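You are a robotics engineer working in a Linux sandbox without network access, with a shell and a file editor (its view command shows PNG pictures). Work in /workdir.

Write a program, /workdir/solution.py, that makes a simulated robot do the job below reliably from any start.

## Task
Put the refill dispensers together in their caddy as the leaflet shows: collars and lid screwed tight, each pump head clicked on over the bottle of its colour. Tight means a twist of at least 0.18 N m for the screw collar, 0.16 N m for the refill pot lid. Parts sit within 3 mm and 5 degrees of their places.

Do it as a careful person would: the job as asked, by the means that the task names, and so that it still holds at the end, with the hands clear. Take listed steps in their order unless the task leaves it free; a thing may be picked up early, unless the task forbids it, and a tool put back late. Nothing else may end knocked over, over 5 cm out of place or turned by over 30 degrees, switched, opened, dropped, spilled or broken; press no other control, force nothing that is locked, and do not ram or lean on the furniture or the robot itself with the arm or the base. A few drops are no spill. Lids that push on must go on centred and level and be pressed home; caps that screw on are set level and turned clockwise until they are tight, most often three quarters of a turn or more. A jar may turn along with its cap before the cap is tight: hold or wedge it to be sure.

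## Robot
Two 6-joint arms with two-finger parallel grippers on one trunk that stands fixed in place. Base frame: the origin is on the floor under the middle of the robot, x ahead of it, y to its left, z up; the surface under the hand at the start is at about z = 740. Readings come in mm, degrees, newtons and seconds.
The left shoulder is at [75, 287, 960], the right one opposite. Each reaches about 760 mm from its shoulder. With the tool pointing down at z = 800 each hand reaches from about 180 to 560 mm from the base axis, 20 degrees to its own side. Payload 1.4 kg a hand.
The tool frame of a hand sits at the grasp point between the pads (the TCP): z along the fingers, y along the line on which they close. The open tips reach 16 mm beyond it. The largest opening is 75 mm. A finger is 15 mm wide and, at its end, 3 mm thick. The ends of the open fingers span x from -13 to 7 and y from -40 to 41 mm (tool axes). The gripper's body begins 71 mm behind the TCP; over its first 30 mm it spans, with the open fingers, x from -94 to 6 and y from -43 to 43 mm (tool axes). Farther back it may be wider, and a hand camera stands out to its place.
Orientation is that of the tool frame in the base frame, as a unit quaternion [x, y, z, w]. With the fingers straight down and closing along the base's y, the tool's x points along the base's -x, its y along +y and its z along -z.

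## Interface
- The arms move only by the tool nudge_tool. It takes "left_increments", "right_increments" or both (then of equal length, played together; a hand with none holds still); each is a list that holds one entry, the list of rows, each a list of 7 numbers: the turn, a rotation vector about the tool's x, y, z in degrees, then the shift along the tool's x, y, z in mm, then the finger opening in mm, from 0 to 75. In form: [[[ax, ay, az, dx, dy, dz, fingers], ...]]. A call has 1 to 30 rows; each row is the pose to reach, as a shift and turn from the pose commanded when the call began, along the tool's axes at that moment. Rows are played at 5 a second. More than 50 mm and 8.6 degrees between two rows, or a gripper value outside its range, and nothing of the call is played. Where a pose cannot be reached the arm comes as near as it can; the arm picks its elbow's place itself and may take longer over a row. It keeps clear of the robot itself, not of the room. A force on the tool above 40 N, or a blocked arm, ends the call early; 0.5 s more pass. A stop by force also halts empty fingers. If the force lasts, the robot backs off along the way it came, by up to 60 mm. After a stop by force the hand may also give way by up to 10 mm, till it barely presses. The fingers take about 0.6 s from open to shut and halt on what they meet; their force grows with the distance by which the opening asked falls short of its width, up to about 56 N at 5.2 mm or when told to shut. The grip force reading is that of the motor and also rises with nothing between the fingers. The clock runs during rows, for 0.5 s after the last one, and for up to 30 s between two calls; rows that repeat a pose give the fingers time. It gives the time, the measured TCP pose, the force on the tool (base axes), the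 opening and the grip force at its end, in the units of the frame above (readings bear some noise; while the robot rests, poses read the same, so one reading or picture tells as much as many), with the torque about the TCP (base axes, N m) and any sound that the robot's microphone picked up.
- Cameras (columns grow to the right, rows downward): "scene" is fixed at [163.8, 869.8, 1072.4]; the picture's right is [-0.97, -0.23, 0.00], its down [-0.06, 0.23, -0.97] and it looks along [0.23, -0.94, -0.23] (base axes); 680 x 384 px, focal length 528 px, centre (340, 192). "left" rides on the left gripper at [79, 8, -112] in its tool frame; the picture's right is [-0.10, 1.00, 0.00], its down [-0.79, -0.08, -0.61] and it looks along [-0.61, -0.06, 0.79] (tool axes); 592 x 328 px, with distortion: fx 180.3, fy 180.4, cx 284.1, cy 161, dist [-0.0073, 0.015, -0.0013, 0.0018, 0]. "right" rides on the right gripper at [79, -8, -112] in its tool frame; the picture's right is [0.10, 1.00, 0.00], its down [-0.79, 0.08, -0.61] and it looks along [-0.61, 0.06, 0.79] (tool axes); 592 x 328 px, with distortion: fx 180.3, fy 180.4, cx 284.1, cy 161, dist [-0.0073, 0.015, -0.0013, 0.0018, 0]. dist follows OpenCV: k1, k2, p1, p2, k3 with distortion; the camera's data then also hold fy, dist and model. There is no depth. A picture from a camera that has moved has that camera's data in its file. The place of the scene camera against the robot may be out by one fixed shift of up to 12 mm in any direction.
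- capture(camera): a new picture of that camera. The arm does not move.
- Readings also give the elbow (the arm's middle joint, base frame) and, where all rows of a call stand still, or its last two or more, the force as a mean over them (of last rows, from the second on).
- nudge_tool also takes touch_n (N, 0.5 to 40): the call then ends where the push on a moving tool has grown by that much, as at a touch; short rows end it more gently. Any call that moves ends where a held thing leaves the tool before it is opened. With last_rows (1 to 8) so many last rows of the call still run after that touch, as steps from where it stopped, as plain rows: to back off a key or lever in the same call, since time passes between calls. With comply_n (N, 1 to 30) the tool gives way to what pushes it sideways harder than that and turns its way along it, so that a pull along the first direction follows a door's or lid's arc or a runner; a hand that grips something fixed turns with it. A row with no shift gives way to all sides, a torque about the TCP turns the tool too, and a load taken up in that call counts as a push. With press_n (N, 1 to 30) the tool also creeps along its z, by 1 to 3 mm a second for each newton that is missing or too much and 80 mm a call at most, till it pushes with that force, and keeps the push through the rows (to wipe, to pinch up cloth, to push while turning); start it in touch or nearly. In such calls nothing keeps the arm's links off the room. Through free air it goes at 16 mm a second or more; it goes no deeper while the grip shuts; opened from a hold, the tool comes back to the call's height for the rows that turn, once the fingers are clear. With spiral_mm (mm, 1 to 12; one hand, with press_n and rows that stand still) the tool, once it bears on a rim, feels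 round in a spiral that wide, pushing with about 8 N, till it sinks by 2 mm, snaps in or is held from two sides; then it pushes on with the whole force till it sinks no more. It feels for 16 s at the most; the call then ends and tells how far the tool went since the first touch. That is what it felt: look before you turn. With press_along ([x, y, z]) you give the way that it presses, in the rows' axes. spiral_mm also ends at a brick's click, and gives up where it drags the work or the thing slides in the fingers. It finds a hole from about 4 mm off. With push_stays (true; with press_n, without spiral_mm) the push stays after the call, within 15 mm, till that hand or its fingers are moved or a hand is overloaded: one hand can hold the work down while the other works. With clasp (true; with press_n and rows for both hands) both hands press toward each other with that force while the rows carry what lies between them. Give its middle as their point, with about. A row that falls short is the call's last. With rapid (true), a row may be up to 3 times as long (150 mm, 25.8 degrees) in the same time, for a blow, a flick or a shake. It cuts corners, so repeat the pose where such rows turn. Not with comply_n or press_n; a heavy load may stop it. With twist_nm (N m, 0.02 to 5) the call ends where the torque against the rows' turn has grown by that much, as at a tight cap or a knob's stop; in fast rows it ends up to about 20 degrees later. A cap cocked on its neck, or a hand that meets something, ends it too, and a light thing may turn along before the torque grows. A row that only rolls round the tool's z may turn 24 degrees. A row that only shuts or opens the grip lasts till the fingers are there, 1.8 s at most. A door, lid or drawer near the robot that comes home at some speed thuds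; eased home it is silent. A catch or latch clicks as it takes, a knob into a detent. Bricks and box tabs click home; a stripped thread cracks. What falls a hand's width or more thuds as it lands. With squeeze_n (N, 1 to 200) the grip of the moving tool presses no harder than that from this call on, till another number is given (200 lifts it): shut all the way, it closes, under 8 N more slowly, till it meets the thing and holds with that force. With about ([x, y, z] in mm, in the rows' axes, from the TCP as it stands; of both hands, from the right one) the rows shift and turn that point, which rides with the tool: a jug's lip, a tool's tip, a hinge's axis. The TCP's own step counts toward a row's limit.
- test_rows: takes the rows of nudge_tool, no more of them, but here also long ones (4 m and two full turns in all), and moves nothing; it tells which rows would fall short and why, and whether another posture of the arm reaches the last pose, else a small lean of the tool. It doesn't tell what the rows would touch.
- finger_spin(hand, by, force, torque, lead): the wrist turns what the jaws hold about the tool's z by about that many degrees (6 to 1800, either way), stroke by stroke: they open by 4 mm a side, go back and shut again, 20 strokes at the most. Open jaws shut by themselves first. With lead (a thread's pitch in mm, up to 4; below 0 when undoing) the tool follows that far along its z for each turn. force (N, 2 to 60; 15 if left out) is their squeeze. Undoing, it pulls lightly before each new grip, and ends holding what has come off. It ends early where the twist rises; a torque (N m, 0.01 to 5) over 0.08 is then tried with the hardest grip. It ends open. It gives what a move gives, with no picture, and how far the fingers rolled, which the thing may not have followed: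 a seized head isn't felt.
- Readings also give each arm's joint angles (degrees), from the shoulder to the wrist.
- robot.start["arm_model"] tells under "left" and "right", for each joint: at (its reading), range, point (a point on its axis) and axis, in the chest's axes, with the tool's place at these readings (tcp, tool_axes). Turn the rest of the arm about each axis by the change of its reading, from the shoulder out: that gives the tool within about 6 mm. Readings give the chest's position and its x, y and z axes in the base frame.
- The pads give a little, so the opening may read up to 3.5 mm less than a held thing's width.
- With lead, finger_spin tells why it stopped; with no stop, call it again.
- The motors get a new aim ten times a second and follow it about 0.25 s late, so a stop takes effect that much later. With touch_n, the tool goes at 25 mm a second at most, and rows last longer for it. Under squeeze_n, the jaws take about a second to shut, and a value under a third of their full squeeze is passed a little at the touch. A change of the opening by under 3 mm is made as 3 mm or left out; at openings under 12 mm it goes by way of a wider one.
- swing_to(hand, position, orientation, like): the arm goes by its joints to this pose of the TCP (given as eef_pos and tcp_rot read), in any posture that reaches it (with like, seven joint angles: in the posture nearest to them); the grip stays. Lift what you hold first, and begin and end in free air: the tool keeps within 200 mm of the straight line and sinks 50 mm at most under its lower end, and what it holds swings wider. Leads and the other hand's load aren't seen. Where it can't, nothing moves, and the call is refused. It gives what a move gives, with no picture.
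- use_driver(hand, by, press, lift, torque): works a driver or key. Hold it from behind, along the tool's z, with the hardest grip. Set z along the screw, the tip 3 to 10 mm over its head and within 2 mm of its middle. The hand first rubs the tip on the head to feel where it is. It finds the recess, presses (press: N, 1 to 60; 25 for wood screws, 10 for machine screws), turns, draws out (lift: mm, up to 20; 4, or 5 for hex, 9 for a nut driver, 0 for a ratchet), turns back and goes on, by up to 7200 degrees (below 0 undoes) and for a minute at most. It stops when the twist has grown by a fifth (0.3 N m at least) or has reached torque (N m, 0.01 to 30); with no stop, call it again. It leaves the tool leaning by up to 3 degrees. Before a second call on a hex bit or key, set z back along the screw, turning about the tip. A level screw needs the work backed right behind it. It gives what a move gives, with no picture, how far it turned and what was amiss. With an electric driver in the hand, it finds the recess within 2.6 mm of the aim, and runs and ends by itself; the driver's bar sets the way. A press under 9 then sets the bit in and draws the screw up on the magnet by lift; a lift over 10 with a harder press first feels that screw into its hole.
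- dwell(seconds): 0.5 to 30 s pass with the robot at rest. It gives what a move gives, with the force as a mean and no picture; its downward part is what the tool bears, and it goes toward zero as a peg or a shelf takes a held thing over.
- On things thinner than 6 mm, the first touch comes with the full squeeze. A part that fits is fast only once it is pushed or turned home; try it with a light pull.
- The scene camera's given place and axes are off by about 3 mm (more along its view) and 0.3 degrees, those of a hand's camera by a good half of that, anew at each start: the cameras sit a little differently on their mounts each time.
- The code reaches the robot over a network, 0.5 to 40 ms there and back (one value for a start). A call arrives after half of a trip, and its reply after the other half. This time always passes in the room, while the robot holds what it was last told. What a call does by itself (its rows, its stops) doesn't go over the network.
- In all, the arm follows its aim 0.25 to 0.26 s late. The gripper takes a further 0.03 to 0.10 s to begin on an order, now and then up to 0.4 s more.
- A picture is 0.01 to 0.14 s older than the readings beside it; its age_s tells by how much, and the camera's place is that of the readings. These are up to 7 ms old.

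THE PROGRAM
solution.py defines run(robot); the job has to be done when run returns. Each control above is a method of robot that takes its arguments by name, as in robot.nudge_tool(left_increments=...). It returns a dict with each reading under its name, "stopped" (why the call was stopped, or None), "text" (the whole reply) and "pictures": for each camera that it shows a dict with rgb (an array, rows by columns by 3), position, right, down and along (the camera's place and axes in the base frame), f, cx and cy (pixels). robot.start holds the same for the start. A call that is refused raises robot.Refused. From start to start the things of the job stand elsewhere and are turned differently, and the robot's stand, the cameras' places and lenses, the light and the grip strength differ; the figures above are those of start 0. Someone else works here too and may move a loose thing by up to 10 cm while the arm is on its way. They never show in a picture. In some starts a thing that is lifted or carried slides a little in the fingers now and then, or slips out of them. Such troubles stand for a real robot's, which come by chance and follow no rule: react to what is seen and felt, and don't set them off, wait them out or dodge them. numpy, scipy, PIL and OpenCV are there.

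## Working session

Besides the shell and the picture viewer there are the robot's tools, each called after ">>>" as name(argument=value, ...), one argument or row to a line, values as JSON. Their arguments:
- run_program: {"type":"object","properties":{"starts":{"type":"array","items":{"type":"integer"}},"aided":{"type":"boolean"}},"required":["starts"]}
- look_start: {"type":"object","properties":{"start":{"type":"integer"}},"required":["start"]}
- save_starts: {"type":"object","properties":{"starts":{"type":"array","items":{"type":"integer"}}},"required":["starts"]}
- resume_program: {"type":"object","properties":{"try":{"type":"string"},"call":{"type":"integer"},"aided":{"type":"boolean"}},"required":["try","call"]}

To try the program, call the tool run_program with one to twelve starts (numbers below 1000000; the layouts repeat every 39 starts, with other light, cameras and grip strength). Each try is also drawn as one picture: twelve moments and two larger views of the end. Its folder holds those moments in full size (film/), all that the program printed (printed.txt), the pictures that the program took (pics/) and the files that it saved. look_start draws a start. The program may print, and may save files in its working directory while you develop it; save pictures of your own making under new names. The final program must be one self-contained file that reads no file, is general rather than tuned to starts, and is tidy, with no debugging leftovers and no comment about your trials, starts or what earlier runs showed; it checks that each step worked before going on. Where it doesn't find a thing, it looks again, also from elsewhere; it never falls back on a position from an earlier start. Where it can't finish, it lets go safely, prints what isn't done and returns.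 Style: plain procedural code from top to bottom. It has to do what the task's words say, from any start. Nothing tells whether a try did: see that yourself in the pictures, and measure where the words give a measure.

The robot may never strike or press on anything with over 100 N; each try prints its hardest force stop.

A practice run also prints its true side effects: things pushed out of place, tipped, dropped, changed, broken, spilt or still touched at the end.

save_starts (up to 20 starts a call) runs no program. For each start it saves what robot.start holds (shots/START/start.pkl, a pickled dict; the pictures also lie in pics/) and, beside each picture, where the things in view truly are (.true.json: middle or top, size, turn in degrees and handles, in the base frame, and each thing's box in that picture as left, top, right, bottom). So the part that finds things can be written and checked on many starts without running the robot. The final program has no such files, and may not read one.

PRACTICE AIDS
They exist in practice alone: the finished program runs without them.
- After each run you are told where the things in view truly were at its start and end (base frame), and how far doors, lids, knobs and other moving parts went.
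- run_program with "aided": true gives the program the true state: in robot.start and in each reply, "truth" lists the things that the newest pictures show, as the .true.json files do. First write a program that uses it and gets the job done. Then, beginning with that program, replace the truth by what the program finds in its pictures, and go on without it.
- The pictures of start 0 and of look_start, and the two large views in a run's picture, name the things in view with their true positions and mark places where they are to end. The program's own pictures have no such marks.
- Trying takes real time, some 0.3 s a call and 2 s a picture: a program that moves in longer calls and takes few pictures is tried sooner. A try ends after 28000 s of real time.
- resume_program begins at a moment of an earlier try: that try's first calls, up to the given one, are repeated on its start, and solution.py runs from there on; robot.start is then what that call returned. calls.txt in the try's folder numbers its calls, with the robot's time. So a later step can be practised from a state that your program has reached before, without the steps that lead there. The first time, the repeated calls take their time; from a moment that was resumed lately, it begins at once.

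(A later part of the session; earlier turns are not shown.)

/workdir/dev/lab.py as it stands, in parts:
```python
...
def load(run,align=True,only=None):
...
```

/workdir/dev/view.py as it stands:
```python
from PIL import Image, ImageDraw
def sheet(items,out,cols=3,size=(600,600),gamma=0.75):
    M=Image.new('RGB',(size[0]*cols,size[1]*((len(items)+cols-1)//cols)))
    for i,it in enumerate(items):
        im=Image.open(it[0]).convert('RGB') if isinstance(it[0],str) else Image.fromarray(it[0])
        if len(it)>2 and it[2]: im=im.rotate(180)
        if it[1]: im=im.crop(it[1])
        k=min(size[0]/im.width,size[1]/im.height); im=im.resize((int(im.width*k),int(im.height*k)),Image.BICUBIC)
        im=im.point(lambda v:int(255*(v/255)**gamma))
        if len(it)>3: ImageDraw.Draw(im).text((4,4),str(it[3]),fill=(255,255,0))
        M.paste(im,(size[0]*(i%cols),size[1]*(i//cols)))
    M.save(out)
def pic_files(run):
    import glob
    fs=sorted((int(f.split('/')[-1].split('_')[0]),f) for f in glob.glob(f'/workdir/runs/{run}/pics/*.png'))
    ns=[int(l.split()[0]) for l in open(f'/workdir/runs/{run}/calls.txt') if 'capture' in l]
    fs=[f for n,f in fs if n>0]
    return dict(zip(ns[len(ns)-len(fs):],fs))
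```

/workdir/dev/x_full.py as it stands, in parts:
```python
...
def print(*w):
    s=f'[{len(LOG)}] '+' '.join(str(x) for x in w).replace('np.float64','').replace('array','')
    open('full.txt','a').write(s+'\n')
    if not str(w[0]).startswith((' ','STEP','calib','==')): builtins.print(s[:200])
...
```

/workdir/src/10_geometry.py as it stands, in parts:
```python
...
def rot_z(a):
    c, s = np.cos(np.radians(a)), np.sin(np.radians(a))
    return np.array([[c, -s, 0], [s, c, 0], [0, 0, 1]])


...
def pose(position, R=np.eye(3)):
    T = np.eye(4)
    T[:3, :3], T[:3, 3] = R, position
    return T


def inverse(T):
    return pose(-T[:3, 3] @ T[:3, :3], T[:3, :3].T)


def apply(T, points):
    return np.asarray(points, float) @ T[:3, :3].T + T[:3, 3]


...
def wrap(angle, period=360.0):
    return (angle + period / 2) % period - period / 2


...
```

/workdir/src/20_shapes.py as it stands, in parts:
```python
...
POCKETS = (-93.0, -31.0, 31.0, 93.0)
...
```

```bash
cd /workdir && export OMP_NUM_THREADS=1 OPENBLAS_NUM_THREADS=1 && cat > tmp/mv.py <<'E'
"""which things moved between captures while not held"""
import sys,pickle,numpy as np
for run in sys.argv[1:]:
    D=pickle.load(open(f'/workdir/runs/{run}/log.pkl','rb')); last={}
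    print(run)
    for l in D['log']:
        for t in l.get('truth') or []:
            if 'board' in t['name']:
                k=t['name']; c=np.array(t['centre'])
                if k in last and (np.linalg.norm(c-last[k][1])>2.5 or abs(t['yaw']-last[k][2])>1.5): print('  ',k,last[k][0],'->',l['n'],last[k][1],c,t['yaw'])
                last[k]=(l['n'],c,t['yaw'])
E
python3 tmp/mv.py 023_start{0,1,3,9,10,20}; sed -n 1,60p runs/023_start0/full.txt | cut -c1-220
```

```text
023_start0
   pump board 248 -> 249 [ 352. -214.  789.] [ 456. -223.  789.] -64.0
   pump board 250 -> 251 [ 456. -223.  789.] [ 486. -113.  789.] -51.0
   bottle board 221 -> 255 [365. 350. 745.] [366. 380. 745.] -91.0
   bottle board 256 -> 259 [366. 380. 745.] [371. 396. 745.] -89.0
   pump board 258 -> 268 [ 486. -113.  789.] [ 510. -234.  789.] -47.0
   pump board 278 -> 279 [ 510. -234.  789.] [ 498. -115.  789.] -41.0
   pump board 280 -> 281 [ 498. -115.  789.] [ 496. -109.  789.] -40.0
   pump board 282 -> 285 [ 496. -109.  789.] [ 499. -111.  789.] -42.0
   pump board 286 -> 305 [ 499. -111.  789.] [ 523. -188.  789.] -40.0
   pump board 306 -> 307 [ 523. -188.  789.] [ 517. -140.  789.] -46.0
023_start1
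023_start3
   pump board 286 -> 287 [ 415. -205.  789.] [ 410. -206.  789.] -89.0
023_start9
023_start10
   pump board 586 -> 587 [ 468. -357.  789.] [ 451. -361.  789.] -88.0
   pump board 587 -> 588 [ 451. -361.  789.] [ 454. -341.  789.] -91.0
023_start20
[58] calibration ['r', 'l', 'l', 'r', 'l', 'r', 'l', 'r', 'l', 'l', 'l', 'l', 'l', 'l', 'r', 'r', 'r', 'r', 'r', 'r'] [0.63 1.06 0.65 0.89 0.84 0.67 0.39 0.62 0.7  0.61 0.52 1.67 0.82 0.5  0.67 0.61 0.5  1.72 0.71 0.43]
[58]   find bottle green [(0.81, 0.78, [419.0, 270.0], 0), (0.81, 0.77, [419.0, 270.0], 0), (0.78, 0.78, [419.0, 270.0], 0), (0.69, 0.78, [419.0, 271.0], 0), (0.65, 0.78, [419.0, 271.0], 0)]
[58]   find bottle blue [(0.83, 0.77, [406.0, 413.0], 0), (0.79, 0.79, [406.0, 414.0], 0), (0.73, 0.78, [407.0, 414.0], 0), (0.65, 0.79, [407.0, 414.0], 0), (0.63, 0.78, [407.0, 414.0], 0)]
[58]   find bottle pink [(0.76, 0.78, [512.0, 266.0], 0), (0.69, 0.74, [514.0, 266.0], 0), (0.58, 0.78, [513.0, 266.0], 0), (0.56, 0.78, [513.0, 266.0], 0), (0.6, 0.74, [514.0, 267.0], 0)]
[58]   find pot gold [(0.84, 0.8, [294.0, 331.0], 0), (0.81, 0.81, [294.0, 331.0], 0), (0.65, 0.81, [294.0, 331.0], 0), (0.66, 0.8, [294.0, 331.0], 0), (0.64, 0.81, [294.0, 331.0], 0)]
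[58]   find lid gold [(0.79, 0.87, [433.0, 349.0], 0), (0.51, 0.87, [426.0, 351.0], 180), (0.45, 0.58, [497.0, -168.0], 0), (0.32, 0.58, [341.0, -141.0], 0), (0.28, 0.58, [343.0, -140.0], 180)]
[58]   find collar gold [(0.94, 0.9, [513.0, -309.0], 0), (0.97, 0.87, [331.0, -146.0], 0), (0.88, 0.89, [502.0, -161.0], 0), (0.58, 0.89, [502.0, -161.0], 180), (0.53, 0.9, [513.0, -309.0], 180)]
[58]   find collar gold [(0.97, 0.87, [331.0, -146.0], 0), (0.88, 0.89, [502.0, -161.0], 0), (0.67, 0.84, [493.0, -160.0], 90), (0.58, 0.89, [502.0, -161.0], 180), (0.55, 0.87, [334.0, -145.0], 180)]
[58]   find collar gold [(0.88, 0.89, [502.0, -161.0], 0), (0.67, 0.84, [493.0, -160.0], 90), (0.58, 0.89, [502.0, -161.0], 180), (0.4, 0.38, [160.0, 673.0], 0), (0.41, 0.38, [160.0, 674.0], 180)]
[58]   find head green [(0.86, 0.89, [344.0, -302.0], 0), (0.68, 0.85, [347.0, -302.0], 180), (0.67, 0.8, [341.0, -310.0], 90), (0.6, 0.81, [353.0, -299.0], 90)]
[58]   find head blue [(0.83, 0.84, [332.0, -242.0], 0), (0.68, 0.83, [336.0, -242.0], 180), (0.7, 0.77, [325.0, -240.0], 90), (0.66, 0.74, [341.0, -248.0], 90)]
[58]   find head pink [(0.82, 0.82, [244.0, -130.0], 0), (0.69, 0.76, [247.0, -138.0], 90), (0.65, 0.76, [244.0, -130.0], 180), (0.63, 0.76, [247.0, -123.0], 90)]
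[58] == checkpoint 58 the caddy to a handy place 34
[58] STEP the caddy to a handy place
[60]   refit caddy 160 0.99 -0.0 [-0.04 -0.1  -0.05  0.   -0.   -0.04]
[62]   refit caddy 156 0.94 0.002 [-0.76 -0.12  0.44 -0.13 -0.07  0.05]
[62]   lettering 1 0.6951235
[64]   refit caddy 160 0.99 -0.002 [ 0.78 -0.58 -0.18 -0.   -0.01 -0.08]
[64]  plan caddy None [347.07  89.45 755.2 ] 0 121 12 9 [((3.6), 'right', (270, (7.5)), (270, (7.5)), ([315.,  60., 740.]))] inf
[66]   refit caddy 154 0.94 -0.001 [-0.54  0.34 -0.12  0.04  0.02 -0.09]
[66]   refit caddy 154 0.94 -0.001 [ 0.04  0.02 -0.07  0.02  0.01  0.01]
[68]   refit caddy 147 0.93 0.0 [-0.02 -0.03  0.03  0.02 -0.02  0.03]
[68]   refit caddy 301 0.94 -0.0 [ 0.02  0.02  0.    0.01 -0.01 -0.01]
[77]   refit caddy 135 0.93 0.0 [-0.32  0.28  0.08  0.04 -0.    0.01]
[77]   shut 20.6 [-0.52  1.15 -0.52 -0.21 -0.11  0.  ]
[79]   load caddy 135 0.93 0.0 [-0.02 -0.03  0.03  0.    0.02  0.01] 20.6
[81]   load caddy 135 0.96 -0.0 [ 0.02 -0.01  0.   -0.02 -0.15  0.03] 20.6
[87]   refit caddy 148 0.99 0.001 [-0.32  0.03  0.08  0.06  0.01  0.18]
[87] == checkpoint 87 the gold pot into its pocket 35
[87] STEP the gold pot into its pocket
[90]   find pot gold [(0.8, 0.84, [294.0, 331.0], 0), (0.72, 0.84, [294.0, 332.0], 0), (0.66, 0.84, [294.0, 331.0], 0), (0.76, 0.8, [289.0, 330.0], 180), (0.48, 0.82, [285.0, 348.0], 90)]
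[90]  plan pot gold [293.78 331.23 776.  ] 0 69 29 9 [((4.1), 'left', (270, (0.0)), (270, (0.0)), ([314.39, 153.02, 748.18]))] inf
[92]   refit pot 132 0.96 0.012 [-0.49  0.32  0.03  0.03  0.02 -1.96]
[92]   refit pot 132 0.95 0.012 [-0.03  0.02  0.03  0.03  0.01 -0.04]
[94]   refit pot 131 0.94 0.009 [-0.31 -0.1   0.02  0.    0.03 -0.29]
[94]   refit pot 263 0.95 0.01 [ 0.13  0.06 -0.06  0.02  0.04  0.16]
[97]   refit pot 87 0.92 0.008 [-0.21  0.55  0.01  0.01  0.01  0.  ]
[97]   shut 39.1 [-0.28  1.16 -1.31 -0.08 -0.09  0.09]
[99]   load pot 87 0.92 0.008 [-0.17  0.01 -0.07  0.06  0.19  0.03] 39.1
[101]   load pot 87 0.86 0.007 [-0.1   0.28 -0.05  0.16  0.2   0.06] 39.1
[101]   refit caddy 143 0.94 -0.0 [-0.97 -0.27 -0.02 -0.06 -0.    0.04]
[103]   load pot 87 0.85 0.006 [-0.08 -0.01 -0.03  0.04  0.11  0.07] 39.1
[103]   refit caddy 130 0.91 0.0 [ 0.34 -0.16  0.05 -0.04 -0.02 -0.03]
[105]   hover [-0.37 -0.2  25.75  0.07  0.11 -0.06]
[106]   touch [-0.57  0.32 17.98  0.17  0.1  -0.06]
[107]   down [-1.46  0.78  6.91  0.14  0.03  0.06]
[108]   down [-1.02  0.64 -0.47  0.08 -0.1   0.03]
[111]   refit caddy 128 0.93 0.0 [-0.2  -0.12  0.05 -0.05 -0.   -0.08]
[111]   refit pot 111 0.86 -0.001 [-0.37  0.37 -0.02 -0.02  0.01 -0.35]
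[112]   refit pot 111 0.85 0.005 [-0.14 -0.25 -0.75 -0.27  0.53 -0.65]
[112]   seat True [-0.5   0.12 -0.75 -0.27  0.53 -0.65]
[112] == checkpoint 112 the green bottle into its pocket 35
[112] STEP the green bottle into its pocket
[114]   find bottle green [(0.82, 0.84, [419.0, 271.0], 0), (0.82, 0.85, [419.0, 271.0], 0), (0.6, 0.84, [420.0, 271.0], 0), (0.6, 0.85, [420.0, 271.0], 0), (0.53, 0.85, [420.0, 271.0], 0)]
[114]  plan bottle green [419.   270.64 795.  ] 0 -46 23 31 [((0.4), 'left', (0, (0.0)), (270, (0.0)), ([314.01, -33.51, 748.31]))] inf
[116]   refit bottle 131 0.87 0.003 [-0.75  0.58  0.   -0.13  0.04  0.26]
[116]   refit bottle 131 0.88 0.003 [-0.03 -0.16  0.01 -0.12  0.03 -0.09]
[118]   refit bottle 130 0.89 0.005 [-0.11 -0.04  0.01 -0.16  0.04  0.15]
[118]   refit bottle 261 0.93 0.005 [ 0.04 -0.4  -0.04 -0.24  0.02 -0.34]
[124]   refit bottle 103 0.95 0.006 [ 0.63  1.22  0.01 -0.06 -0.1   0.47]
```

```bash
cd /workdir && export OMP_NUM_THREADS=1 OPENBLAS_NUM_THREADS=1 && cat tmp/h.py && python3 tmp/h.py 023_start{1,9,20,10} 2>&1 | cut -c1-230
```

```text
exec(open('/workdir/dev/lab.py').read()); exec(open('/workdir/dev/world.py').read())
import re
want=sys.argv[1].split(',')
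for run in sys.argv[2:]:
    D=pickle.load(open(f'/workdir/runs/{run}/log.pkl','rb')); L=D['log']
    S.zero={};S.stand={};S.flange={}; set_errors(D['errors'])
    lines=[(int(l[1:l.index(']')]),l[l.index(']')+1:].rstrip()) for l in open(f'/workdir/runs/{run}/full.txt') if l[0]=='[']
    caps=[l for l in L if l['call']=='capture']
    for i,(n,s) in enumerate(lines):
        if not s.startswith('   hover'): continue
        k=max(j for j,c in enumerate(caps) if c['n']<n); c=caps[k]; h=c['args']['camera']; T=tool_at(h,c['q'][h])
        num,kind,col,_,held,_=[t for t in c['things'] if t[4] is not None][0]
        if kind not in want: continue
        P=T@held; ce=apply(P,extent(kind)[0])
        tr=min((t for t in c['truth'] if KINDS.get(t['name'],(0,))[0]==kind),key=lambda t:np.linalg.norm(t['centre']-ce),default=None)
        jars=[t for t in c['things'] if t[5] and t[1] in('bottle','pot')]
        if tr is None or not jars: continue
        j=min(jars,key=lambda t:np.linalg.norm(t[3][:2,3]-P[:2,3])); jc=apply(j[3],extent(j[1])[0])
        tj=min((t for t in c['truth'] if KINDS.get(t['name'],(0,))[0]==j[1]),key=lambda t:np.linalg.norm(t['centre']-jc),default=None)
        if tj is None: continue
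        ti=[np.subtract(t['centre'],tj['centre'])[:2] for t in c['truth'] if t['name']=='pump insert' and np.linalg.norm(np.subtract(t['centre'],tj['centre'])[:2])<9]
        err=(np.array(tr['centre'])-tj['centre'])-(ce-jc); y=bearing(T[:,1])-90; e=rot_z(-y)@err
        seq=[]
        for m,t in lines[i+1:]:
            w=t.split()
            if w[0] not in('touch','wiggle','down','press'): break
            v=re.findall(r'-?\d+\.?\d*',t[t.index('['):]); seq.append(w[0][0]+f'{float(v[2]):.1f}'+('*' if 'True' in t else ''))
        print(run[-7:],c['n'],kind,'fwd/side/z',e.round(1),'tilt',tr['tilt'],f'{tilt_of(P):.0f} pitch {180-tilt_of(T):.0f}',ti,*seq,t[-22:] if w[0] not in('refit',) else '')
```

```bash
cd /workdir && export OMP_NUM_THREADS=1 OPENBLAS_NUM_THREADS=1 && python3 tmp/h.py head,collar,lid,insert,bottle,pot 023_start{1,9,20,10} 2>&1 | cut -c1-200 | sed 's/array//g'
```

```text
_start1 140 bottle fwd/side/z [2.2 2.  0.3] tilt 1 0 pitch 23 [] t19.4 w12.9 d1.0 
_start1 176 bottle fwd/side/z [ 2.6 -1.  -0.5] tilt 0 0 pitch 15 [] t18.4 d6.7 d0.3 
_start1 205 bottle fwd/side/z [ 2.2  0.2 -0.9] tilt 0 0 pitch 27 [] t18.4 d10.6 d1.5 d0.5 
_start1 237 insert fwd/side/z [-0.1 -0.2  0.8] tilt 0 0 pitch 15 [([-1.,  0.])] t28.6 d19.3 d14.1 
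_start1 266 insert fwd/side/z [ 1.6 -0.   0.4] tilt 2 0 pitch 15 [([1., 1.])] t30.0 w26.6 d16.1 d14.6 
_start1 303 insert fwd/side/z [-2.   0.1  0.3] tilt 1 0 pitch 16 [([-3.,  0.])] t28.9 w24.1 d15.8 d14.2 
_start1 332 collar fwd/side/z [ 0.6 -0.6 -0.2] tilt 0 0 pitch 8 [([ 1., -1.])] t92.6 w89.2 d88.4 
_start1 402 collar fwd/side/z [-2.2  0.2  0. ] tilt 1 0 pitch 30 [([0., 0.])] t92.3 w88.0 d87.7 
_start1 481 collar fwd/side/z [-2.7  0.2  0.8] tilt 0 0 pitch 23 [([0., 0.])] t92.4 w87.7 d87.3 
_start1 576 head fwd/side/z [-0.9 -0.6  0.4] tilt 0 0 pitch 0 [([0., 0.])] t121.1 w119.6 p118.1 p115.9 p111.2* 
_start1 614 head fwd/side/z [ 0.1 -0.8 -0.5] tilt 2 0 pitch 0 [([0., 0.])] t120.6 w119.8 p118.0 p115.7 p111.1* 
_start1 671 head fwd/side/z [-0.   0.6  0.2] tilt 0 0 pitch 8 [([1., 1.])] t121.0 w119.9 w119.9 p117.9 p115.2 p110.8* 
_start1 710 lid fwd/side/z [ 0.1 -1.5 -0.1] tilt 0 0 pitch 0 [] t54.1 w51.1 d50.2 
_start9 138 bottle fwd/side/z [-1.5 -0.8 -2. ] tilt 0 0 pitch 3 [] t19.1 w10.1 d0.8 
_start9 170 bottle fwd/side/z [1.5 0.8 0. ] tilt 0 0 pitch 15 [] t17.1 d6.3 d-0.2 
_start9 199 bottle fwd/side/z [ 0.  -0.1 -0.4] tilt 0 0 pitch 0 [] t18.2 d6.5 d-0.3 
_start9 230 insert fwd/side/z [0.1 1.2 0.1] tilt 0 0 pitch 7 [([-1.,  1.])] t31.5 w27.8 d18.6 d14.0 
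_start9 257 insert fwd/side/z [-0.6  1.1  0.4] tilt 0 0 pitch 15 [([0., 1.])] t30.6 w25.8 d16.3 d14.2 
_start9 286 insert fwd/side/z [-5.1  0.3  7.4] tilt 3 0 pitch 17 [([-5., -3.])] t29.6 w29.3 w26.9 d15.3 d10.8 
_start9 317 collar fwd/side/z [ 0.2 -0.3  0. ] tilt 1 0 pitch 1 [([-1., -1.])] t94.2 w88.5 d88.1 
_start9 391 collar fwd/side/z [-12.7  -0.7  12. ] tilt 21 0 pitch 25 [([ 0., -1.])] t94.6 w94.2 w94.4 w94.4 tle: it does not go in
_start9 439 collar fwd/side/z [-1.   0.3 -0.1] tilt 1 0 pitch 6 [([-1., -1.])] t90.8 d87.7 
_start9 530 collar fwd/side/z [-0.6  1.4 -1.4] tilt 1 0 pitch 15 [([-1.,  0.])] t89.5 d89.4 
_start9 603 head fwd/side/z [-1.9  2.1  1.1] tilt 0 0 pitch 7 [([0., 0.])] t121.4 w121.3 w121.5 p120.8 p120.6 p120.2 p119.6 : it does not click on
_start9 645 head fwd/side/z [-3.4  0.5  3.1] tilt 2 0 pitch 2 [([0., 0.])] t120.3 w120.1 w120.2 p119.7 p119.5 p118.9 p118.5 : it does not click on
_start9 683 head fwd/side/z [-2.3  0.9  1.8] tilt 2 0 pitch 2 [([0., 0.])] t120.7 w119.0 p117.8 p115.5 p111.6* 
_start9 719 head fwd/side/z [-3.4 -0.4  1.2] tilt 1 0 pitch 29 [([-1.,  0.])] t122.3 w121.9 w122.1 p121.3 p120.6 p119.8 p117.4 : it does not click on
_start9 763 head fwd/side/z [-2.3 -1.   0.2] tilt 1 0 pitch 22 [([ 0., -1.])] t121.5 w119.6 p118.3 p115.9 p111.6* 
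_start9 806 head fwd/side/z [-2.2 -1.   0.1] tilt 0 0 pitch 7 [([0., 1.])] t120.6 w119.6 w119.6 p117.8 p115.2 p111.5* 
_start9 842 lid fwd/side/z [-0.1 -0.6  0.1] tilt 1 0 pitch 0 [] t52.5 w50.3 d49.1 
start20 134 bottle fwd/side/z [ 5.4 -0.7  1. ] tilt 0 0 pitch 8 [] t16.6 d2.6 d-1.6 
start20 168 bottle fwd/side/z [ 0.8 -1.   0.2] tilt 1 0 pitch 16 [] t16.8 d5.0 d-0.5 
start20 198 bottle fwd/side/z [-1.5  1.7  1.6] tilt 1 0 pitch 15 [] t20.5 w20.4 w20.3 w20.5 ket: it does not go in
start20 232 bottle fwd/side/z [ 1.5 -2.7 -1. ] tilt 1 0 pitch 16 [] t17.6 d6.7 d0.4 
start20 264 insert fwd/side/z [ 0.3  0.4 -0.4] tilt 0 0 pitch 8 [([0., 0.])] t29.2 w27.6 d16.7 d14.4 
start20 300 insert fwd/side/z [-0.6 -0.9 -0.2] tilt 1 0 pitch 8 [([-1., -1.])] t27.8 d17.5 d14.6 
start20 334 insert fwd/side/z [ 0.1  0.6 -0.8] tilt 1 0 pitch 15 [([-1.,  1.])] t30.7 w24.7 d14.7 
start20 369 collar fwd/side/z [-1.  -0.1 -1.4] tilt 0 0 pitch 7 [([ 0., -1.])] t93.2 w88.9 d88.5 
start20 448 collar fwd/side/z [ 0.7  0.6 -0.1] tilt 0 0 pitch 23 [([ 0., -1.])] t88.6 d87.1 
start20 527 collar fwd/side/z [-0.1 -0.7  0. ] tilt 0 0 pitch 1 [([-1.,  0.])] t89.3 d87.8 
start20 602 head fwd/side/z [-0.8  0.1 -0.3] tilt 0 0 pitch 0 [([-1., -1.])] t121.5 w119.9 p118.2 p115.6 p111.1* 
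start20 643 head fwd/side/z [-1.2 -0.5  0.8] tilt 0 0 pitch 0 [([ 0., -1.])] t120.3 w119.9 p117.6 p114.8 p110.8* 
start20 682 head fwd/side/z [-1.  -0.1 -0.3] tilt 1 0 pitch 0 [([0., 0.])] t120.8 w118.9 p116.8 p114.3 p109.7* 
start20 711 lid fwd/side/z [ 0.  -0.4 -0.9] tilt 0 0 pitch 1 [] t52.7 d49.9 
start10 128 bottle fwd/side/z [ 5.6 -0.1 -0.5] tilt 0 0 pitch 8 [] t14.8 d0.5 
start10 163 bottle fwd/side/z [ 3.  -2.9 -0.6] tilt 0 0 pitch 15 [] t17.0 d3.3 d-0.0 
start10 197 bottle fwd/side/z [ 1.8 -0.6 -0.3] tilt 1 0 pitch 29 [] t19.5 w16.3 d4.7 d-0.5 
start10 228 insert fwd/side/z [-2.   0.4 -0.5] tilt 1 0 pitch 16 [([-2.,  0.])] t29.5 w26.8 d17.6 d15.4 
start10 264 insert fwd/side/z [ 1.4 -0.1 -1.2] tilt 1 0 pitch 16 [([2., 1.])] t30.2 w25.6 d17.2 d15.7 
start10 293 insert fwd/side/z [ 0.1  0.1 -0.6] tilt 1 0 pitch 15 [([0., 0.])] t31.2 w25.2 d15.9 d14.4 
start10 328 collar fwd/side/z [-0.2 -0.1 -1.9] tilt 1 0 pitch 7 [([ 0., -1.])] t92.9 w89.7 d89.3 
start10 403 collar fwd/side/z [-0.2  0.2  0. ] tilt 1 0 pitch 7 [([ 1., -1.])] t96.4 w88.8 d88.2 
start10 477 collar fwd/side/z [-0.6  0.2  0.1] tilt 0 0 pitch 30 [([ 0., -1.])] t93.8 w93.5 w88.3 d88.0 
start10 564 head fwd/side/z [ 0.3 -5.8  1.3] tilt 14 0 pitch 36 [([0., 0.])] t123.2 w122.7 w123.2 p120.8 p119.4 p118.5  stopped: out of reach
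```

```bash
cd /workdir && for s in 1 9 20 10 3; do grep -B1 '  seat' runs/023_start$s/full.txt | grep -v '^--' | paste - - | sed 's/  */ /g' | awk '{print $1,$3,$4,$5,$6, $(NF-6),$(NF-5),$(NF-4),$(NF-3),$(NF-2),$(NF-1),$NF}' | paste - - ; echo; done; grep -h 'stroke\|tighten' runs/023_start9/full.txt | head -50
```

```text
[120] pot 111 0.89 0.007 [ 0.19 0.62 -0.21 -0.04 0.27 -0.92]	[153] bottle 110 0.88 0.007 0.35 1.25 -0.69 0.43 -0.44 0.7 ]
[185] bottle 113 0.98 0.013 True [-0.36 1.13 0.5 -0.23 -0.15 -0.01]	[219] bottle 111 0.95 0.014 [ 0.86 0.61 0.1 0.02 -0.07 0.18]
[245] insert 70 0.85 -0.012 [-0.55 -0.17 3.77 0.16 -0.16 -0. ]	[280] insert 70 0.87 -0.002 [-0.28 0.17 3.16 0.82 -0.65 0. ]
[312] insert 70 0.88 0.001 [-0.38 0.31 3.08 0.52 -0.6 -0. ]	[345] collar 49 0.91 0.007 0.3 0.2 0.8 -0.5 0.35 -0. ]
[379] collar 43 0.83 0.008 1.83 -0.4 0.95 0.18 0.11 -0. ]	[413] collar 44 0.95 -0.007 0.09 0.38 1.26 -0.11 0.19 -0. ]
[458] collar 31 0.89 0.033 1.29 0.83 -1.51 0.37 0.14 -0. ]	[490] collar 45 0.91 0.006 [-0.89 -0.85 1.2 -0.07 0.15 -0. ]
[531] collar 44 0.92 0.009 [-0.16 -0.51 1.94 0.49 0.35 -0. ]	[592] head 70 0.93 -0.016 True [-0.58 0.7 2.4 -0.65 0.51 -1.98]
[626] head 71 0.79 0.008 0.02 0.58 1.1 0.64 -0.83 4.8 ]	[688] head 70 0.87 -0.039 True [-0.55 0.33 1.62 -0.03 0.19 1.79]
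[723] lid 52 0.94 -0.001 [-0.56 0.08 0.72 0.49 0.22 -0. ]	[782] lid 38 0.85 0.005 [-0.32 -0.24 0.59 0.06 -0.62 0. ]

[117] pot 111 0.82 0.005 [ 0.18 0.57 -0.64 0.22 0.49 -0.62]	[151] bottle 111 0.95 0.007 True [-0.61 0.12 -1.32 -0.03 0.61 0.39]
[179] bottle 109 0.92 0.013 [ 0.86 1.15 0.65 -0.35 -0.2 0.44]	[212] bottle 111 0.94 0.009 True [-0.27 0.26 -1.09 0.09 0.54 0.33]
[240] insert 49 0.74 -0.001 [-0.97 0.15 -0.05 1.14 0.05 -0. ]	[269] insert 71 0.94 -0.007 [-0.69 -0.33 2. 0.9 -0.26 -0. ]
[298] insert 72 0.93 -0.003 [-0.31 -0.66 2.44 0.57 -0.5 0. ]	[327] collar 46 0.96 0.0 [-0.98 -0.89 1.12 -0.08 0.15 -0. ]
[366] collar 44 0.97 0.018 [-0.31 -0.59 0.91 0.37 0.03 -0. ]	[451] collar 45 1.0 0.003 [-1.19 -1.26 0.93 -0.18 0.04 0. ]
[497] collar 45 0.98 0.018 0.77 -0.26 1.02 0.32 0.02 0. ]	[538] collar 45 0.96 -0.0 [-0.48 -1.33 1.22 -0.09 0.14 0. ]
[580] collar 27 0.98 0.057 0.99 1.24 -4.11 0.81 0.48 0. ]	[694] head 68 0.97 -0.013 True [-1.44 -0.5 2.19 -0.09 0.27 -2.96]
[779] head 69 0.96 -0.025 True [-1.2 0.15 1.71 0.24 0.19 -0.53]	[819] head 70 0.86 0.017 [ 0.95 -0.26 3.86 0.03 -0.15 -2.58]
[855] lid 52 0.94 -0.017 [-0.91 0.3 0.65 0.08 -0.39 0. ]	[914] lid 40 0.91 0.005 [-1.76 -0.31 1.21 0.21 -0.73 0. ]

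[113] pot 111 0.91 0.008 [ 0.03 0.34 -0.78 0.04 0.69 -0.46]	[147] bottle 110 0.92 0.004 True [-1.35 0.03 -1.02 -0.02 0.54 -0.09]
[177] bottle 108 0.89 0.009 [ 0.44 0.98 0.27 -0.15 0.04 0.02]	[244] bottle 110 0.96 0.015 True [-0.82 -0.56 -0.84 0.17 -0.04 -0.04]
[278] insert 43 0.73 -0.014 [-0.51 -0.53 0.13 0.09 0.93 -0. ]	[313] insert 41 0.77 -0.001 [-0.84 -0.03 0.06 0.54 -0.01 0. ]
[345] insert 71 0.91 -0.013 [-0.36 -0.3 2.4 0.05 -0.3 -0. ]	[382] collar 45 1.0 0.01 [-1.4 -0.94 1.16 0.24 0.13 -0. ]
[424] collar 43 1.0 0.011 [-0.66 -0.45 1.1 -0.03 0.03 0. ]	[458] collar 48 0.92 0.014 [-0.45 -0.65 2.96 0.06 0.66 0. ]
[503] collar 44 0.95 0.011 [-0.64 -0.52 0.44 -0.09 0.39 -0. ]	[539] collar 45 0.95 0.005 [-0.35 -0.25 1.3 0.21 0.28 -0. ]
[579] collar 45 0.98 0.029 [-0.76 -1.27 1.47 0.1 -0.29 0. ]	[617] head 68 0.83 -0.002 True [-0.11 -0.65 1.8 0.16 -0.85 -1.54]
[659] head 71 0.85 0.022 0.33 -0. 0.37 0.25 0.65 -1.2 ]	[694] head 71 0.82 -0.046 [ 0.46 0.1 2.06 -0.42 0.14 -3.26]
[723] lid 53 0.83 -0.009 [-0.3 0.26 0.17 -0.12 -0.09 -0. ]	[782] lid 52 0.84 -0.014 [-0.04 0.21 1.47 0.3 0.46 -0. ]

[111] pot 111 0.89 0.007 [ 0.01 0.41 -0.38 -0.01 0.38 -0.71]	[140] bottle 110 0.96 0.008 True [-0.31 0.03 -0.41 -0.27 0.28 -0.26]
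[176] bottle 111 0.97 0.009 True [-0.38 0.98 0.35 -0.19 -0.02 -0.06]	[211] bottle 111 0.96 0.009 [ 0.35 -0.33 0.59 -0.36 0.19 0.65]
[242] insert 70 0.89 -0.003 0.39 -0.18 2.63 0.33 -0.08 0. ]	[273] insert 71 0.85 -0.009 0.24 -0.14 2.7 0.63 0.09 -0. ]
[304] insert 70 0.81 0.004 [-0.46 0.54 2.38 0.92 -0.52 -0. ]	[340] collar 45 0.93 0.015 [-0.81 -0.86 1.7 -0.15 0.14 0. ]
[380] collar 45 0.96 0.017 [-0.19 -0.5 1.44 -0.22 -0.03 -0. ]	[412] collar 45 0.96 0.015 [-0.85 -0.09 1.61 -0.43 -0.11 -0. ]
[453] collar 44 1.0 0.024 [0.54 0.23 0.64 0.45 0.08 0. ]	[491] collar 44 0.93 0.013 [-0.55 0.18 1.34 -0.88 -0.08 0. ]
[537] collar 42 0.93 0.019 [-0.3 0.45 1.38 -0.1 0.03 0. ]	

[110] pot 115 0.88 0.006 [ 0.06 0.44 0.1 0.06 0.11 -0.04]	[141] bottle 112 0.93 0.005 [-0.16 0.4 0.43 -0.05 -0.17 0.2 ]
[170] bottle 111 0.93 0.007 True [-0.42 1. 0.17 -0.07 -0.01 -0.65]	[205] bottle 113 0.94 0.01 True [-0.2 -0.45 0.54 -0.15 -0.07 0.51]
[236] insert 70 0.91 0.004 [-0.11 -0.61 2.42 0.82 -0.46 0. ]	[261] insert 70 0.9 0.004 [-0.83 0.02 2.51 1.03 -0.54 0. ]

[327]   strokes right 0 -152 58
[334]   stroke 210 False 0.01 [ 0.38 -0.27 -0.52] 29.8
[341]   stroke 419 False 0.01 [-0.6   0.23 -1.06] 30.0
[348]   stroke 629 False 0.02 [-0.15 -0.43  0.09] 29.6
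[356]   stroke 731 True -0.04 [-0.25  0.24  0.71] 29.0
[357]    tighten -46.2 0.19 [0.11, -0.18, 0.23]
[358]    tighten -48.0 0.26 [0.1, -0.15, 0.3]
[359]    tighten -49.5 0.25 [0.07, -0.12, 0.29]
[360]    tighten -50.7 0.31 [0.1, -0.04, 0.35]
[361]    tighten -51.8 0.31 [0.1, -0.12, 0.35]
[451]   strokes right 0 -145 65
[460]   stroke 210 False 0.01 [-0.32  1.19 -2.54] 29.2
[469]   stroke 420 False 0.04 [ 0.18  0.63 -1.3 ] 29.2
[478]   stroke 630 False 0.0 [ 0.66  1.5  -1.2 ] 29.8
[486]   stroke 734 True 0.02 [-1.25 -0.15  1.09] 30.0
[487]    tighten -41.0 0.19 [0.11, -0.05, 0.23]
[488]    tighten -42.7 0.22 [0.12, 0.0, 0.26]
[489]    tighten -44.1 0.24 [0.14, 0.09, 0.28]
[490]    tighten -45.3 0.22 [0.08, 0.03, 0.26]
[491]    tighten -46.4 0.29 [0.13, 0.02, 0.33]
[492]    tighten -47.6 0.35 [0.09, 0.01, 0.39]
[538]   strokes right 0 -140 70
[547]   stroke 210 False 0.03 [-1.67  0.71 -1.04] 29.0
[556]   stroke 420 False 0.02 [-0.84  1.39 -1.17] 29.4
[564]   stroke 630 False -0.01 [-1.63  2.11  0.16] 30.0
[570]   stroke 731 True -0.02 [-1.72 -0.24  0.75] 30.0
[571]    tighten -33.0 0.17 [0.13, -0.13, 0.21]
[572]    tighten -34.8 0.27 [0.15, -0.16, 0.31]
[573]    tighten -36.1 0.26 [0.06, -0.06, 0.3]
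[574]    tighten -37.3 0.3 [0.09, -0.14, 0.34]
[575]    tighten -38.8 0.31 [0.06, -0.08, 0.35]
[855]   strokes right 8 -53 52
[864]   stroke 105 False 0.04 [-1.9   0.06 -1.71] 42.8
[871]   stroke 210 False 0.02 [-1.97 -0.26  1.91] 42.4
[879]   stroke 314 False 0.01 [-2.71 -0.04 -1.68] 42.8
[887]   stroke 419 False 0.0 [-2.32  0.31 -0.78] 42.6
[894]   stroke 524 False 0.0 [-2.82 -0.35 -1.13] 42.8
[902]   stroke 535 True -0.09 [-0.16 -1.25 -1.02] 42.8
[903]    tighten 38.2 0.19 [0.13, -0.02, 0.23]
[904]    tighten 35.9 0.2 [0.12, -0.03, 0.24]
[905]    tighten 33.7 0.23 [0.15, -0.05, 0.27]
[906]    tighten 32.1 0.27 [0.21, -0.11, 0.31]
[907]    tighten 30.1 0.25 [0.17, -0.04, 0.29]
[908]    tighten 28.3 0.29 [0.19, -0.15, 0.33]
[909]    tighten 26.8 0.32 [0.1, -0.05, 0.36]
```

```bash
cd /workdir && cat runs/023_start{1,9,20,10,3}/full.txt | grep 'refit' | awk '{k=$3; n[k]++; print k,$4,$5}' > tmp/r.txt; python3 - <<'E'
import numpy as np,collections
d=collections.defaultdict(list)
for l in open('/workdir/tmp/r.txt'):
    k,c,m=l.split(); d[k].append((int(c),float(m)))
for k,v in d.items():
    v=np.array(v); print(k,len(v),'count',np.percentile(v[:,0],[0,5,50]),'match',np.percentile(v[:,1],[0,2,5,20,50]).round(2), v[np.argsort(v[:,1])[:6]].tolist())
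E
grep -h 'lacks' runs/023_start*/full.txt | head -20; grep -h ' plan' runs/023_start{1,9,20}/full.txt | cut -c1-190
```

```text
caddy 264 count [ 7. 24. 45.] match [0.12 0.68 0.76 0.85 0.94] [[58.0, 0.12], [45.0, 0.59], [60.0, 0.59], [71.0, 0.67], [57.0, 0.67], [51.0, 0.68]]
pot 50 count [ 13.    39.85 111.  ] match [0.6  0.66 0.67 0.76 0.89] [[49.0, 0.6], [13.0, 0.66], [69.0, 0.67], [33.0, 0.67], [57.0, 0.72], [60.0, 0.72]]
bottle 249 count [ 3. 59. 97.] match [0.51 0.62 0.69 0.79 0.89] [[131.0, 0.51], [75.0, 0.57], [261.0, 0.58], [67.0, 0.6], [72.0, 0.61], [96.0, 0.62]]
insert 105 count [28. 30. 67.] match [0.32 0.6  0.64 0.73 0.8 ] [[91.0, 0.32], [134.0, 0.59], [30.0, 0.6], [30.0, 0.61], [33.0, 0.62], [134.0, 0.64]]
collar 90 count [27.   43.45 74.5 ] match [0.15 0.53 0.68 0.84 0.92] [[75.0, 0.15], [45.0, 0.51], [47.0, 0.54], [75.0, 0.64], [149.0, 0.66], [74.0, 0.7]]
head 100 count [23.   27.85 70.  ] match [0.34 0.41 0.54 0.72 0.82] [[35.0, 0.34], [64.0, 0.38], [46.0, 0.41], [29.0, 0.47], [63.0, 0.48], [117.0, 0.54]]
lid 21 count [28. 28. 53.] match [0.75 0.77 0.8  0.84 0.9 ] [[53.0, 0.75], [53.0, 0.8], [105.0, 0.81], [53.0, 0.83], [52.0, 0.84], [105.0, 0.84]]
[65]  plan caddy None [427.65  19.87 754.7 ] 0 -44 15 10 [((2.5), 'left', (270, (7.5)), (270, (7.5)), ([315.,  15., 740.]))] inf
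[93]  plan pot gold [511.82 261.94 776.  ] 0 155 20 10 [((4.6), 'left', (180, (0.0)), (270, (0.0)), ([314.31, 111.92, 748.09]))] inf
[122]  plan bottle green [595.6  163.29 787.  ] 0 43 11 32 [((3.5), 'left', (270, (22.5)), (180, (22.5)), ([313.75, -73.43, 747.9 ]))] inf
[155]  plan bottle blue [504.62 337.37 795.  ] 0 -13 29 30 [((2.3), 'left', (0, (15.0)), (180, (15.0)), ([313.11, -12.99, 747.77]))] inf
[187]  plan bottle pink [627.78 326.23 787.  ] 0 114 8 29 [((4.1), 'left', (270, (30.0)), (180, (30.0)), ([313.38,  49.39, 747.73]))] inf
[222]  plan insert white [ 510.78 -328.9   812.7 ] 0 -92 99 219 [((0.7), 'right', (90, (15.0)), (285, (15.0)), ([313.32, -74.  , 761.76]))] inf
[247]  plan insert white [ 516.13 -258.11  812.59] 0 -92 85 241 [((0.8), 'right', (105, (15.0)), (285, (15.0)), ([314.16, -11.75, 761.75]))] inf
[282]  plan insert white [ 515.98 -188.82  812.67] 0 -92 88 239 [((0.9), 'right', (105, (15.0)), (285, (15.0)), ([313.83,  50.95, 761.82]))] inf
[314]  plan collar gold [ 464.69 -176.88  756.5 ] 0 39 42 281 [((3.0), 'right', (90, (-7.5)), (270, (-7.5)), ([314.56, -73.37, 835.82]))] inf
[381]  plan collar gold [ 602.65 -224.66  748.5 ] 0 9 11 278 [((4.6), 'right', (300, (30.0)), (300, (30.0)), ([312.48, -11.29, 836.  ]))] inf
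[460]  plan collar gold [ 611.84 -360.6   748.5 ] 0 12 15 287 [((2.1), 'right', (15, (22.5)), (285, (22.5)), ([312.23,  49.95, 836.06]))] inf
[533]  plan head green [ 441.93 -245.14  757.  ] 0 -37 36 66 [((0.8), 'right', (115, (7.5)), (115, (7.5)), ([ 405., -240.,  748.]))] 1.8895785000569494
[556]  plan head green [ 404.  -239.9  757. ] 0 -150 66 66 [((1.1), 'right', (262, (0.0)), (262, (0.0)), ([311.79, -74.7 , 867.05]))] inf
[594]  plan head blue [ 381.11 -309.17  757.  ] 0 -102 75 67 [((1.4), 'right', (65, (0.0)), (65, (0.0)), ([312.92, -12.58, 867.01]))] inf
[629]  plan head pink [ 412.56 -162.8   757.  ] 0 -102 63 68 [((1.4), 'right', (115, (15.0)), (115, (15.0)), ([ 405., -225.,  748.]))] 2.3501997140741016
[652]  plan head pink [ 401.09 -224.5   757.  ] 0 176 80 68 [((0.9), 'right', (270, (7.5)), (270, (7.5)), ([313.34,  50.9 , 867.1 ]))] inf
[691]  plan lid gold [432.52 293.75 756.  ] 0 6 178 150 [((1.3), 'left', (0, (0.0)), (315, (0.0)), ([313.12, 112.06, 798.18]))] inf
[64]  plan caddy None [366.99  -0.36 755.2 ] 0 -4 10 10 [((2.7), 'left', (270, (7.5)), (270, (7.5)), ([315.,  30., 740.]))] inf
[90]  plan pot gold [506.96 182.61 768.  ] 0 69 28 8 [((4.7), 'left', (0, (0.0)), (270, (0.0)), ([313.01, 124.85, 747.96]))] inf
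[119]  plan bottle green [371.5  219.52 795.  ] 0 66 32 31 [((0.3), 'left', (270, (0.0)), (270, (0.0)), ([312.69, -60.46, 748.3 ]))] inf
[153]  plan bottle blue [368.43 359.58 795.  ] 0 92 39 29 [((2.2), 'left', (270, (15.0)), (180, (15.0)), ([312.98,   1.6 , 747.88]))] inf
[181]  plan bottle pink [292.62 245.85 795.  ] 0 102 31 25 [((2.5), 'left', (270, (0.0)), (270, (0.0)), ([312.29,  61.49, 747.56]))] inf
[215]  plan insert white [ 433.52 -325.51  812.53] 0 -94 137 212 [((0.7), 'right', (90, (7.5)), (285, (7.5)), ([313.38, -60.22, 761.92]))] inf
[242]  plan insert white [ 435.8  -254.09  812.51] 0 -94 140 220 [((0.8), 'right', (105, (15.0)), (285, (15.0)), ([313.26,   2.68, 761.93]))] inf
[271]  plan insert white [ 439.01 -186.09  812.57] 0 -94 136 201 [((1.3), 'right', (105, (15.0)), (300, (15.0)), ([313.19,  64.48, 762.04]))] inf
[300]  plan collar gold [ 334.93 -183.11  756.5 ] 0 15 136 284 [((0.3), 'right', (45, (0.0)), (270, (0.0)), ([313.84, -58.85, 836.15]))] inf
[368]  plan collar gold [ 360.63 -320.47  756.5 ] 0 45 111 275 [((0.8), 'right', (240, (7.5)), (285, (7.5)), ([312.64,   2.15, 836.16]))] inf
[412]  plan collar gold [ 345.44 -199.92  756.5 ] 0 -1 136 276 [((0.5), 'right', (60, (7.5)), (285, (7.5)), ([313.58,   0.83, 836.09]))] inf
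[499]  plan collar gold [ 534.13 -319.98  748.5 ] 0 18 77 269 [((0.7), 'right', (15, (7.5)), (285, (7.5)), ([312.45,  63.74, 836.42]))] inf
[509]  plan collar gold [ 599.12 -342.44  748.5 ] 0 37 35 269 [((0.9), 'right', (315, (15.0)), (285, (15.0)), ([312.45,  63.74, 836.42]))] inf
[582]  plan head green [ 324.25 -275.97  757.  ] 0 -94 66 64 [((3.4), 'right', (65, (7.5)), (65, (7.5)), ([313.38, -59.76, 867.41]))] inf
[626]  plan head green [ 357.9  -182.19  757.  ] 0 -4 66 64 [((1.2), 'right', (278, (0.0)), (278, (0.0)), ([313.7 , -60.88, 867.32]))] inf
[665]  plan head green [400.41 -90.34 749.  ] 0 88 45 65 [((0.2), 'right', (278, (0.0)), (278, (0.0)), ([313.79, -59.58, 867.28]))] inf
[696]  plan head blue [ 381.81 -264.42  757.  ] 0 75 14 64 [((4.5), 'right', (278, (30.0)), (278, (30.0)), ([313.6 ,   2.71, 867.3 ]))] inf
[742]  plan head blue [ 354.07 -195.87  757.  ] 0 92 55 64 [((1.9), 'right', (278, (22.5)), (278, (22.5)), ([313.85,   0.79, 867.25]))] inf
[781]  plan head pink [ 289.37 -195.24  757.  ] 0 -58 65 62 [((1.9), 'right', (65, (-7.5)), (65, (-7.5)), ([313.75,  64.4 , 867.43]))] inf
[823]  plan lid gold [496.9  319.29 748.  ] 0 2 146 141 [((1.3), 'left', (0, (0.0)), (315, (0.0)), ([314.5 , 126.68, 798.66]))] inf
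[65]  plan caddy None [356.12  58.6  754.72] 0 -26 13 11 [((1.6), 'left', (270, (7.5)), (270, (7.5)), ([315.,  15., 740.]))] inf
[87]  plan pot gold [492.46 200.41 768.  ] 0 162 26 11 [((4.7), 'left', (270, (0.0)), (270, (0.0)), ([313.96, 109.37, 748.  ]))] inf
[115]  plan bottle green [412.7  238.16 795.  ] 0 -1 35 32 [((0.4), 'left', (0, (7.5)), (270, (7.5)), ([313.13, -76.04, 748.5 ]))] inf
[149]  plan bottle blue [364.74 368.82 795.  ] 0 137 29 31 [((2.3), 'left', (270, (15.0)), (180, (15.0)), ([313.94, -14.72, 747.84]))] inf
[179]  plan bottle pink [526.6  324.37 787.  ] 0 138 16 30 [((2.5), 'left', (180, (15.0)), (180, (15.0)), ([313.14,  47.21, 747.51]))] inf
[219]  plan bottle pink [418.63 120.25 787.  ] 0 84 41 30 [((2.3), 'left', (270, (15.0)), (180, (15.0)), ([313.52,  47.72, 747.46]))] inf
[247]  plan insert white [ 414.46 -337.72  812.51] 0 -92 155 220 [((0.3), 'right', (90, (7.5)), (270, (7.5)), ([312.09, -76.66, 761.84]))] inf
[280]  plan insert white [ 416.96 -268.07  812.5 ] 0 -92 161 242 [((0.4), 'right', (105, (7.5)), (285, (7.5)), ([313.52, -13.63, 761.72]))] inf
[315]  plan insert white [ 420.6  -197.24  812.45] 0 -92 162 242 [((0.9), 'right', (105, (15.0)), (285, (15.0)), ([314.48,  48.02, 761.62]))] inf
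[347]  plan collar gold [ 348.05 -194.67  756.5 ] 0 40 88 273 [((0.6), 'right', (30, (7.5)), (270, (7.5)), ([313.99, -75.31, 835.77]))] inf
[426]  plan collar gold [ 365.07 -252.82  756.5 ] 0 2 43 280 [((3.3), 'right', (120, (-22.5)), (240, (-22.5)), ([313.34, -14.38, 835.72]))] inf
[505]  plan collar gold [ 510.34 -265.01  748.5 ] 0 -7 55 289 [((0.6), 'right', (0, (0.0)), (270, (0.0)), ([313.78,  48.05, 835.6 ]))] inf
[581]  plan head green [ 293.43 -261.72  757.  ] 0 -90 49 65 [((1.8), 'right', (65, (0.0)), (65, (0.0)), ([312.44, -75.53, 866.79]))] inf
[620]  plan head blue [ 322.82 -343.73  757.  ] 0 -154 59 69 [((1.8), 'right', (65, (0.0)), (65, (0.0)), ([313.75, -13.92, 866.79]))] inf
[662]  plan head pink [ 296.02 -191.59  757.  ] 0 -92 42 70 [((1.4), 'right', (65, (0.0)), (65, (0.0)), ([313.61,  48.07, 866.67]))] inf
[698]  plan lid gold [345.85 294.92 756.  ] 0 2 193 151 [((1.3), 'left', (0, (0.0)), (315, (0.0)), ([313.91, 110.41, 797.75]))] inf
```

```bash
cd /workdir && export OMP_NUM_THREADS=1 OPENBLAS_NUM_THREADS=1 && cat > tmp/e.py <<'E'
"""true end state in the caddy's frame, from the last pictures that showed each thing"""
exec(open('/workdir/dev/lab.py').read())
for run in sys.argv[1:]:
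    D=pickle.load(open(f'/workdir/runs/{run}/log.pkl','rb')); best={}
    for l in D['log']:
        tr=l.get('truth') or []; c=[t for t in tr if t['name']=='bottle caddy']
        if not c: continue
        c=c[0]; T=pose([*c['centre'][:2],748],rot_z(c['yaw']))
        for t in tr:
            p=apply(inverse(T),t['centre'])
            if abs(p[1])<12 and abs(p[0])<110 and t is not c and 'board' not in t['name']:
                k=int(np.abs(np.array(POCKETS)-p[0]).argmin()); best[k,t['name']]=(p-[POCKETS[k],0,0],wrap(t['yaw']-c['yaw']),t['tilt'],l['n'])
    print(run)
    for k in sorted(best): print('  ',k,best[k][0].round(1),best[k][1:])
E
python3 tmp/e.py 023_start{1,9,20} | grep 'head\|023'; ls runs/023_start1; tail -30 runs/023_start1/printed.txt | cut -c1-200
```

```text
023_start1
   (0, 'pump head') [  0. -10. 123.] (-1.0, 0, 784)
   (1, 'pump head') [  1.  -8. 123.] (6.0, 1, 784)
   (2, 'pump head') [  1.  -8. 123.] (3.0, 0, 784)
023_start9
   (0, 'pump head') [  0.1  -8.6 123. ] (-2.0, 0, 916)
   (1, 'pump head') [  1.1  -8.5 123. ] (0.0, 0, 916)
   (2, 'pump head') [  0.2  -8.5 123. ] (-3.0, 1, 916)
023_start20
   (0, 'pump head') [ -1.2  -8.4 123. ] (-1.0, 0, 784)
   (1, 'pump head') [ -0.2  -8.5 123. ] (-1.0, 0, 784)
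   (2, 'pump head') [ -0.1  -8.5 123. ] (-1.0, 1, 784)
calls.txt
film
film.png
full.txt
log.pkl
pics
printed.txt
solution.py
state_120.pkl
state_153.pkl
state_185.pkl
state_219.pkl
state_245.pkl
state_280.pkl
state_312.pkl
state_379.pkl
state_458.pkl
state_531.pkl
state_58.pkl
state_592.pkl
state_626.pkl
state_688.pkl
state_91.pkl
[784] All done.
```

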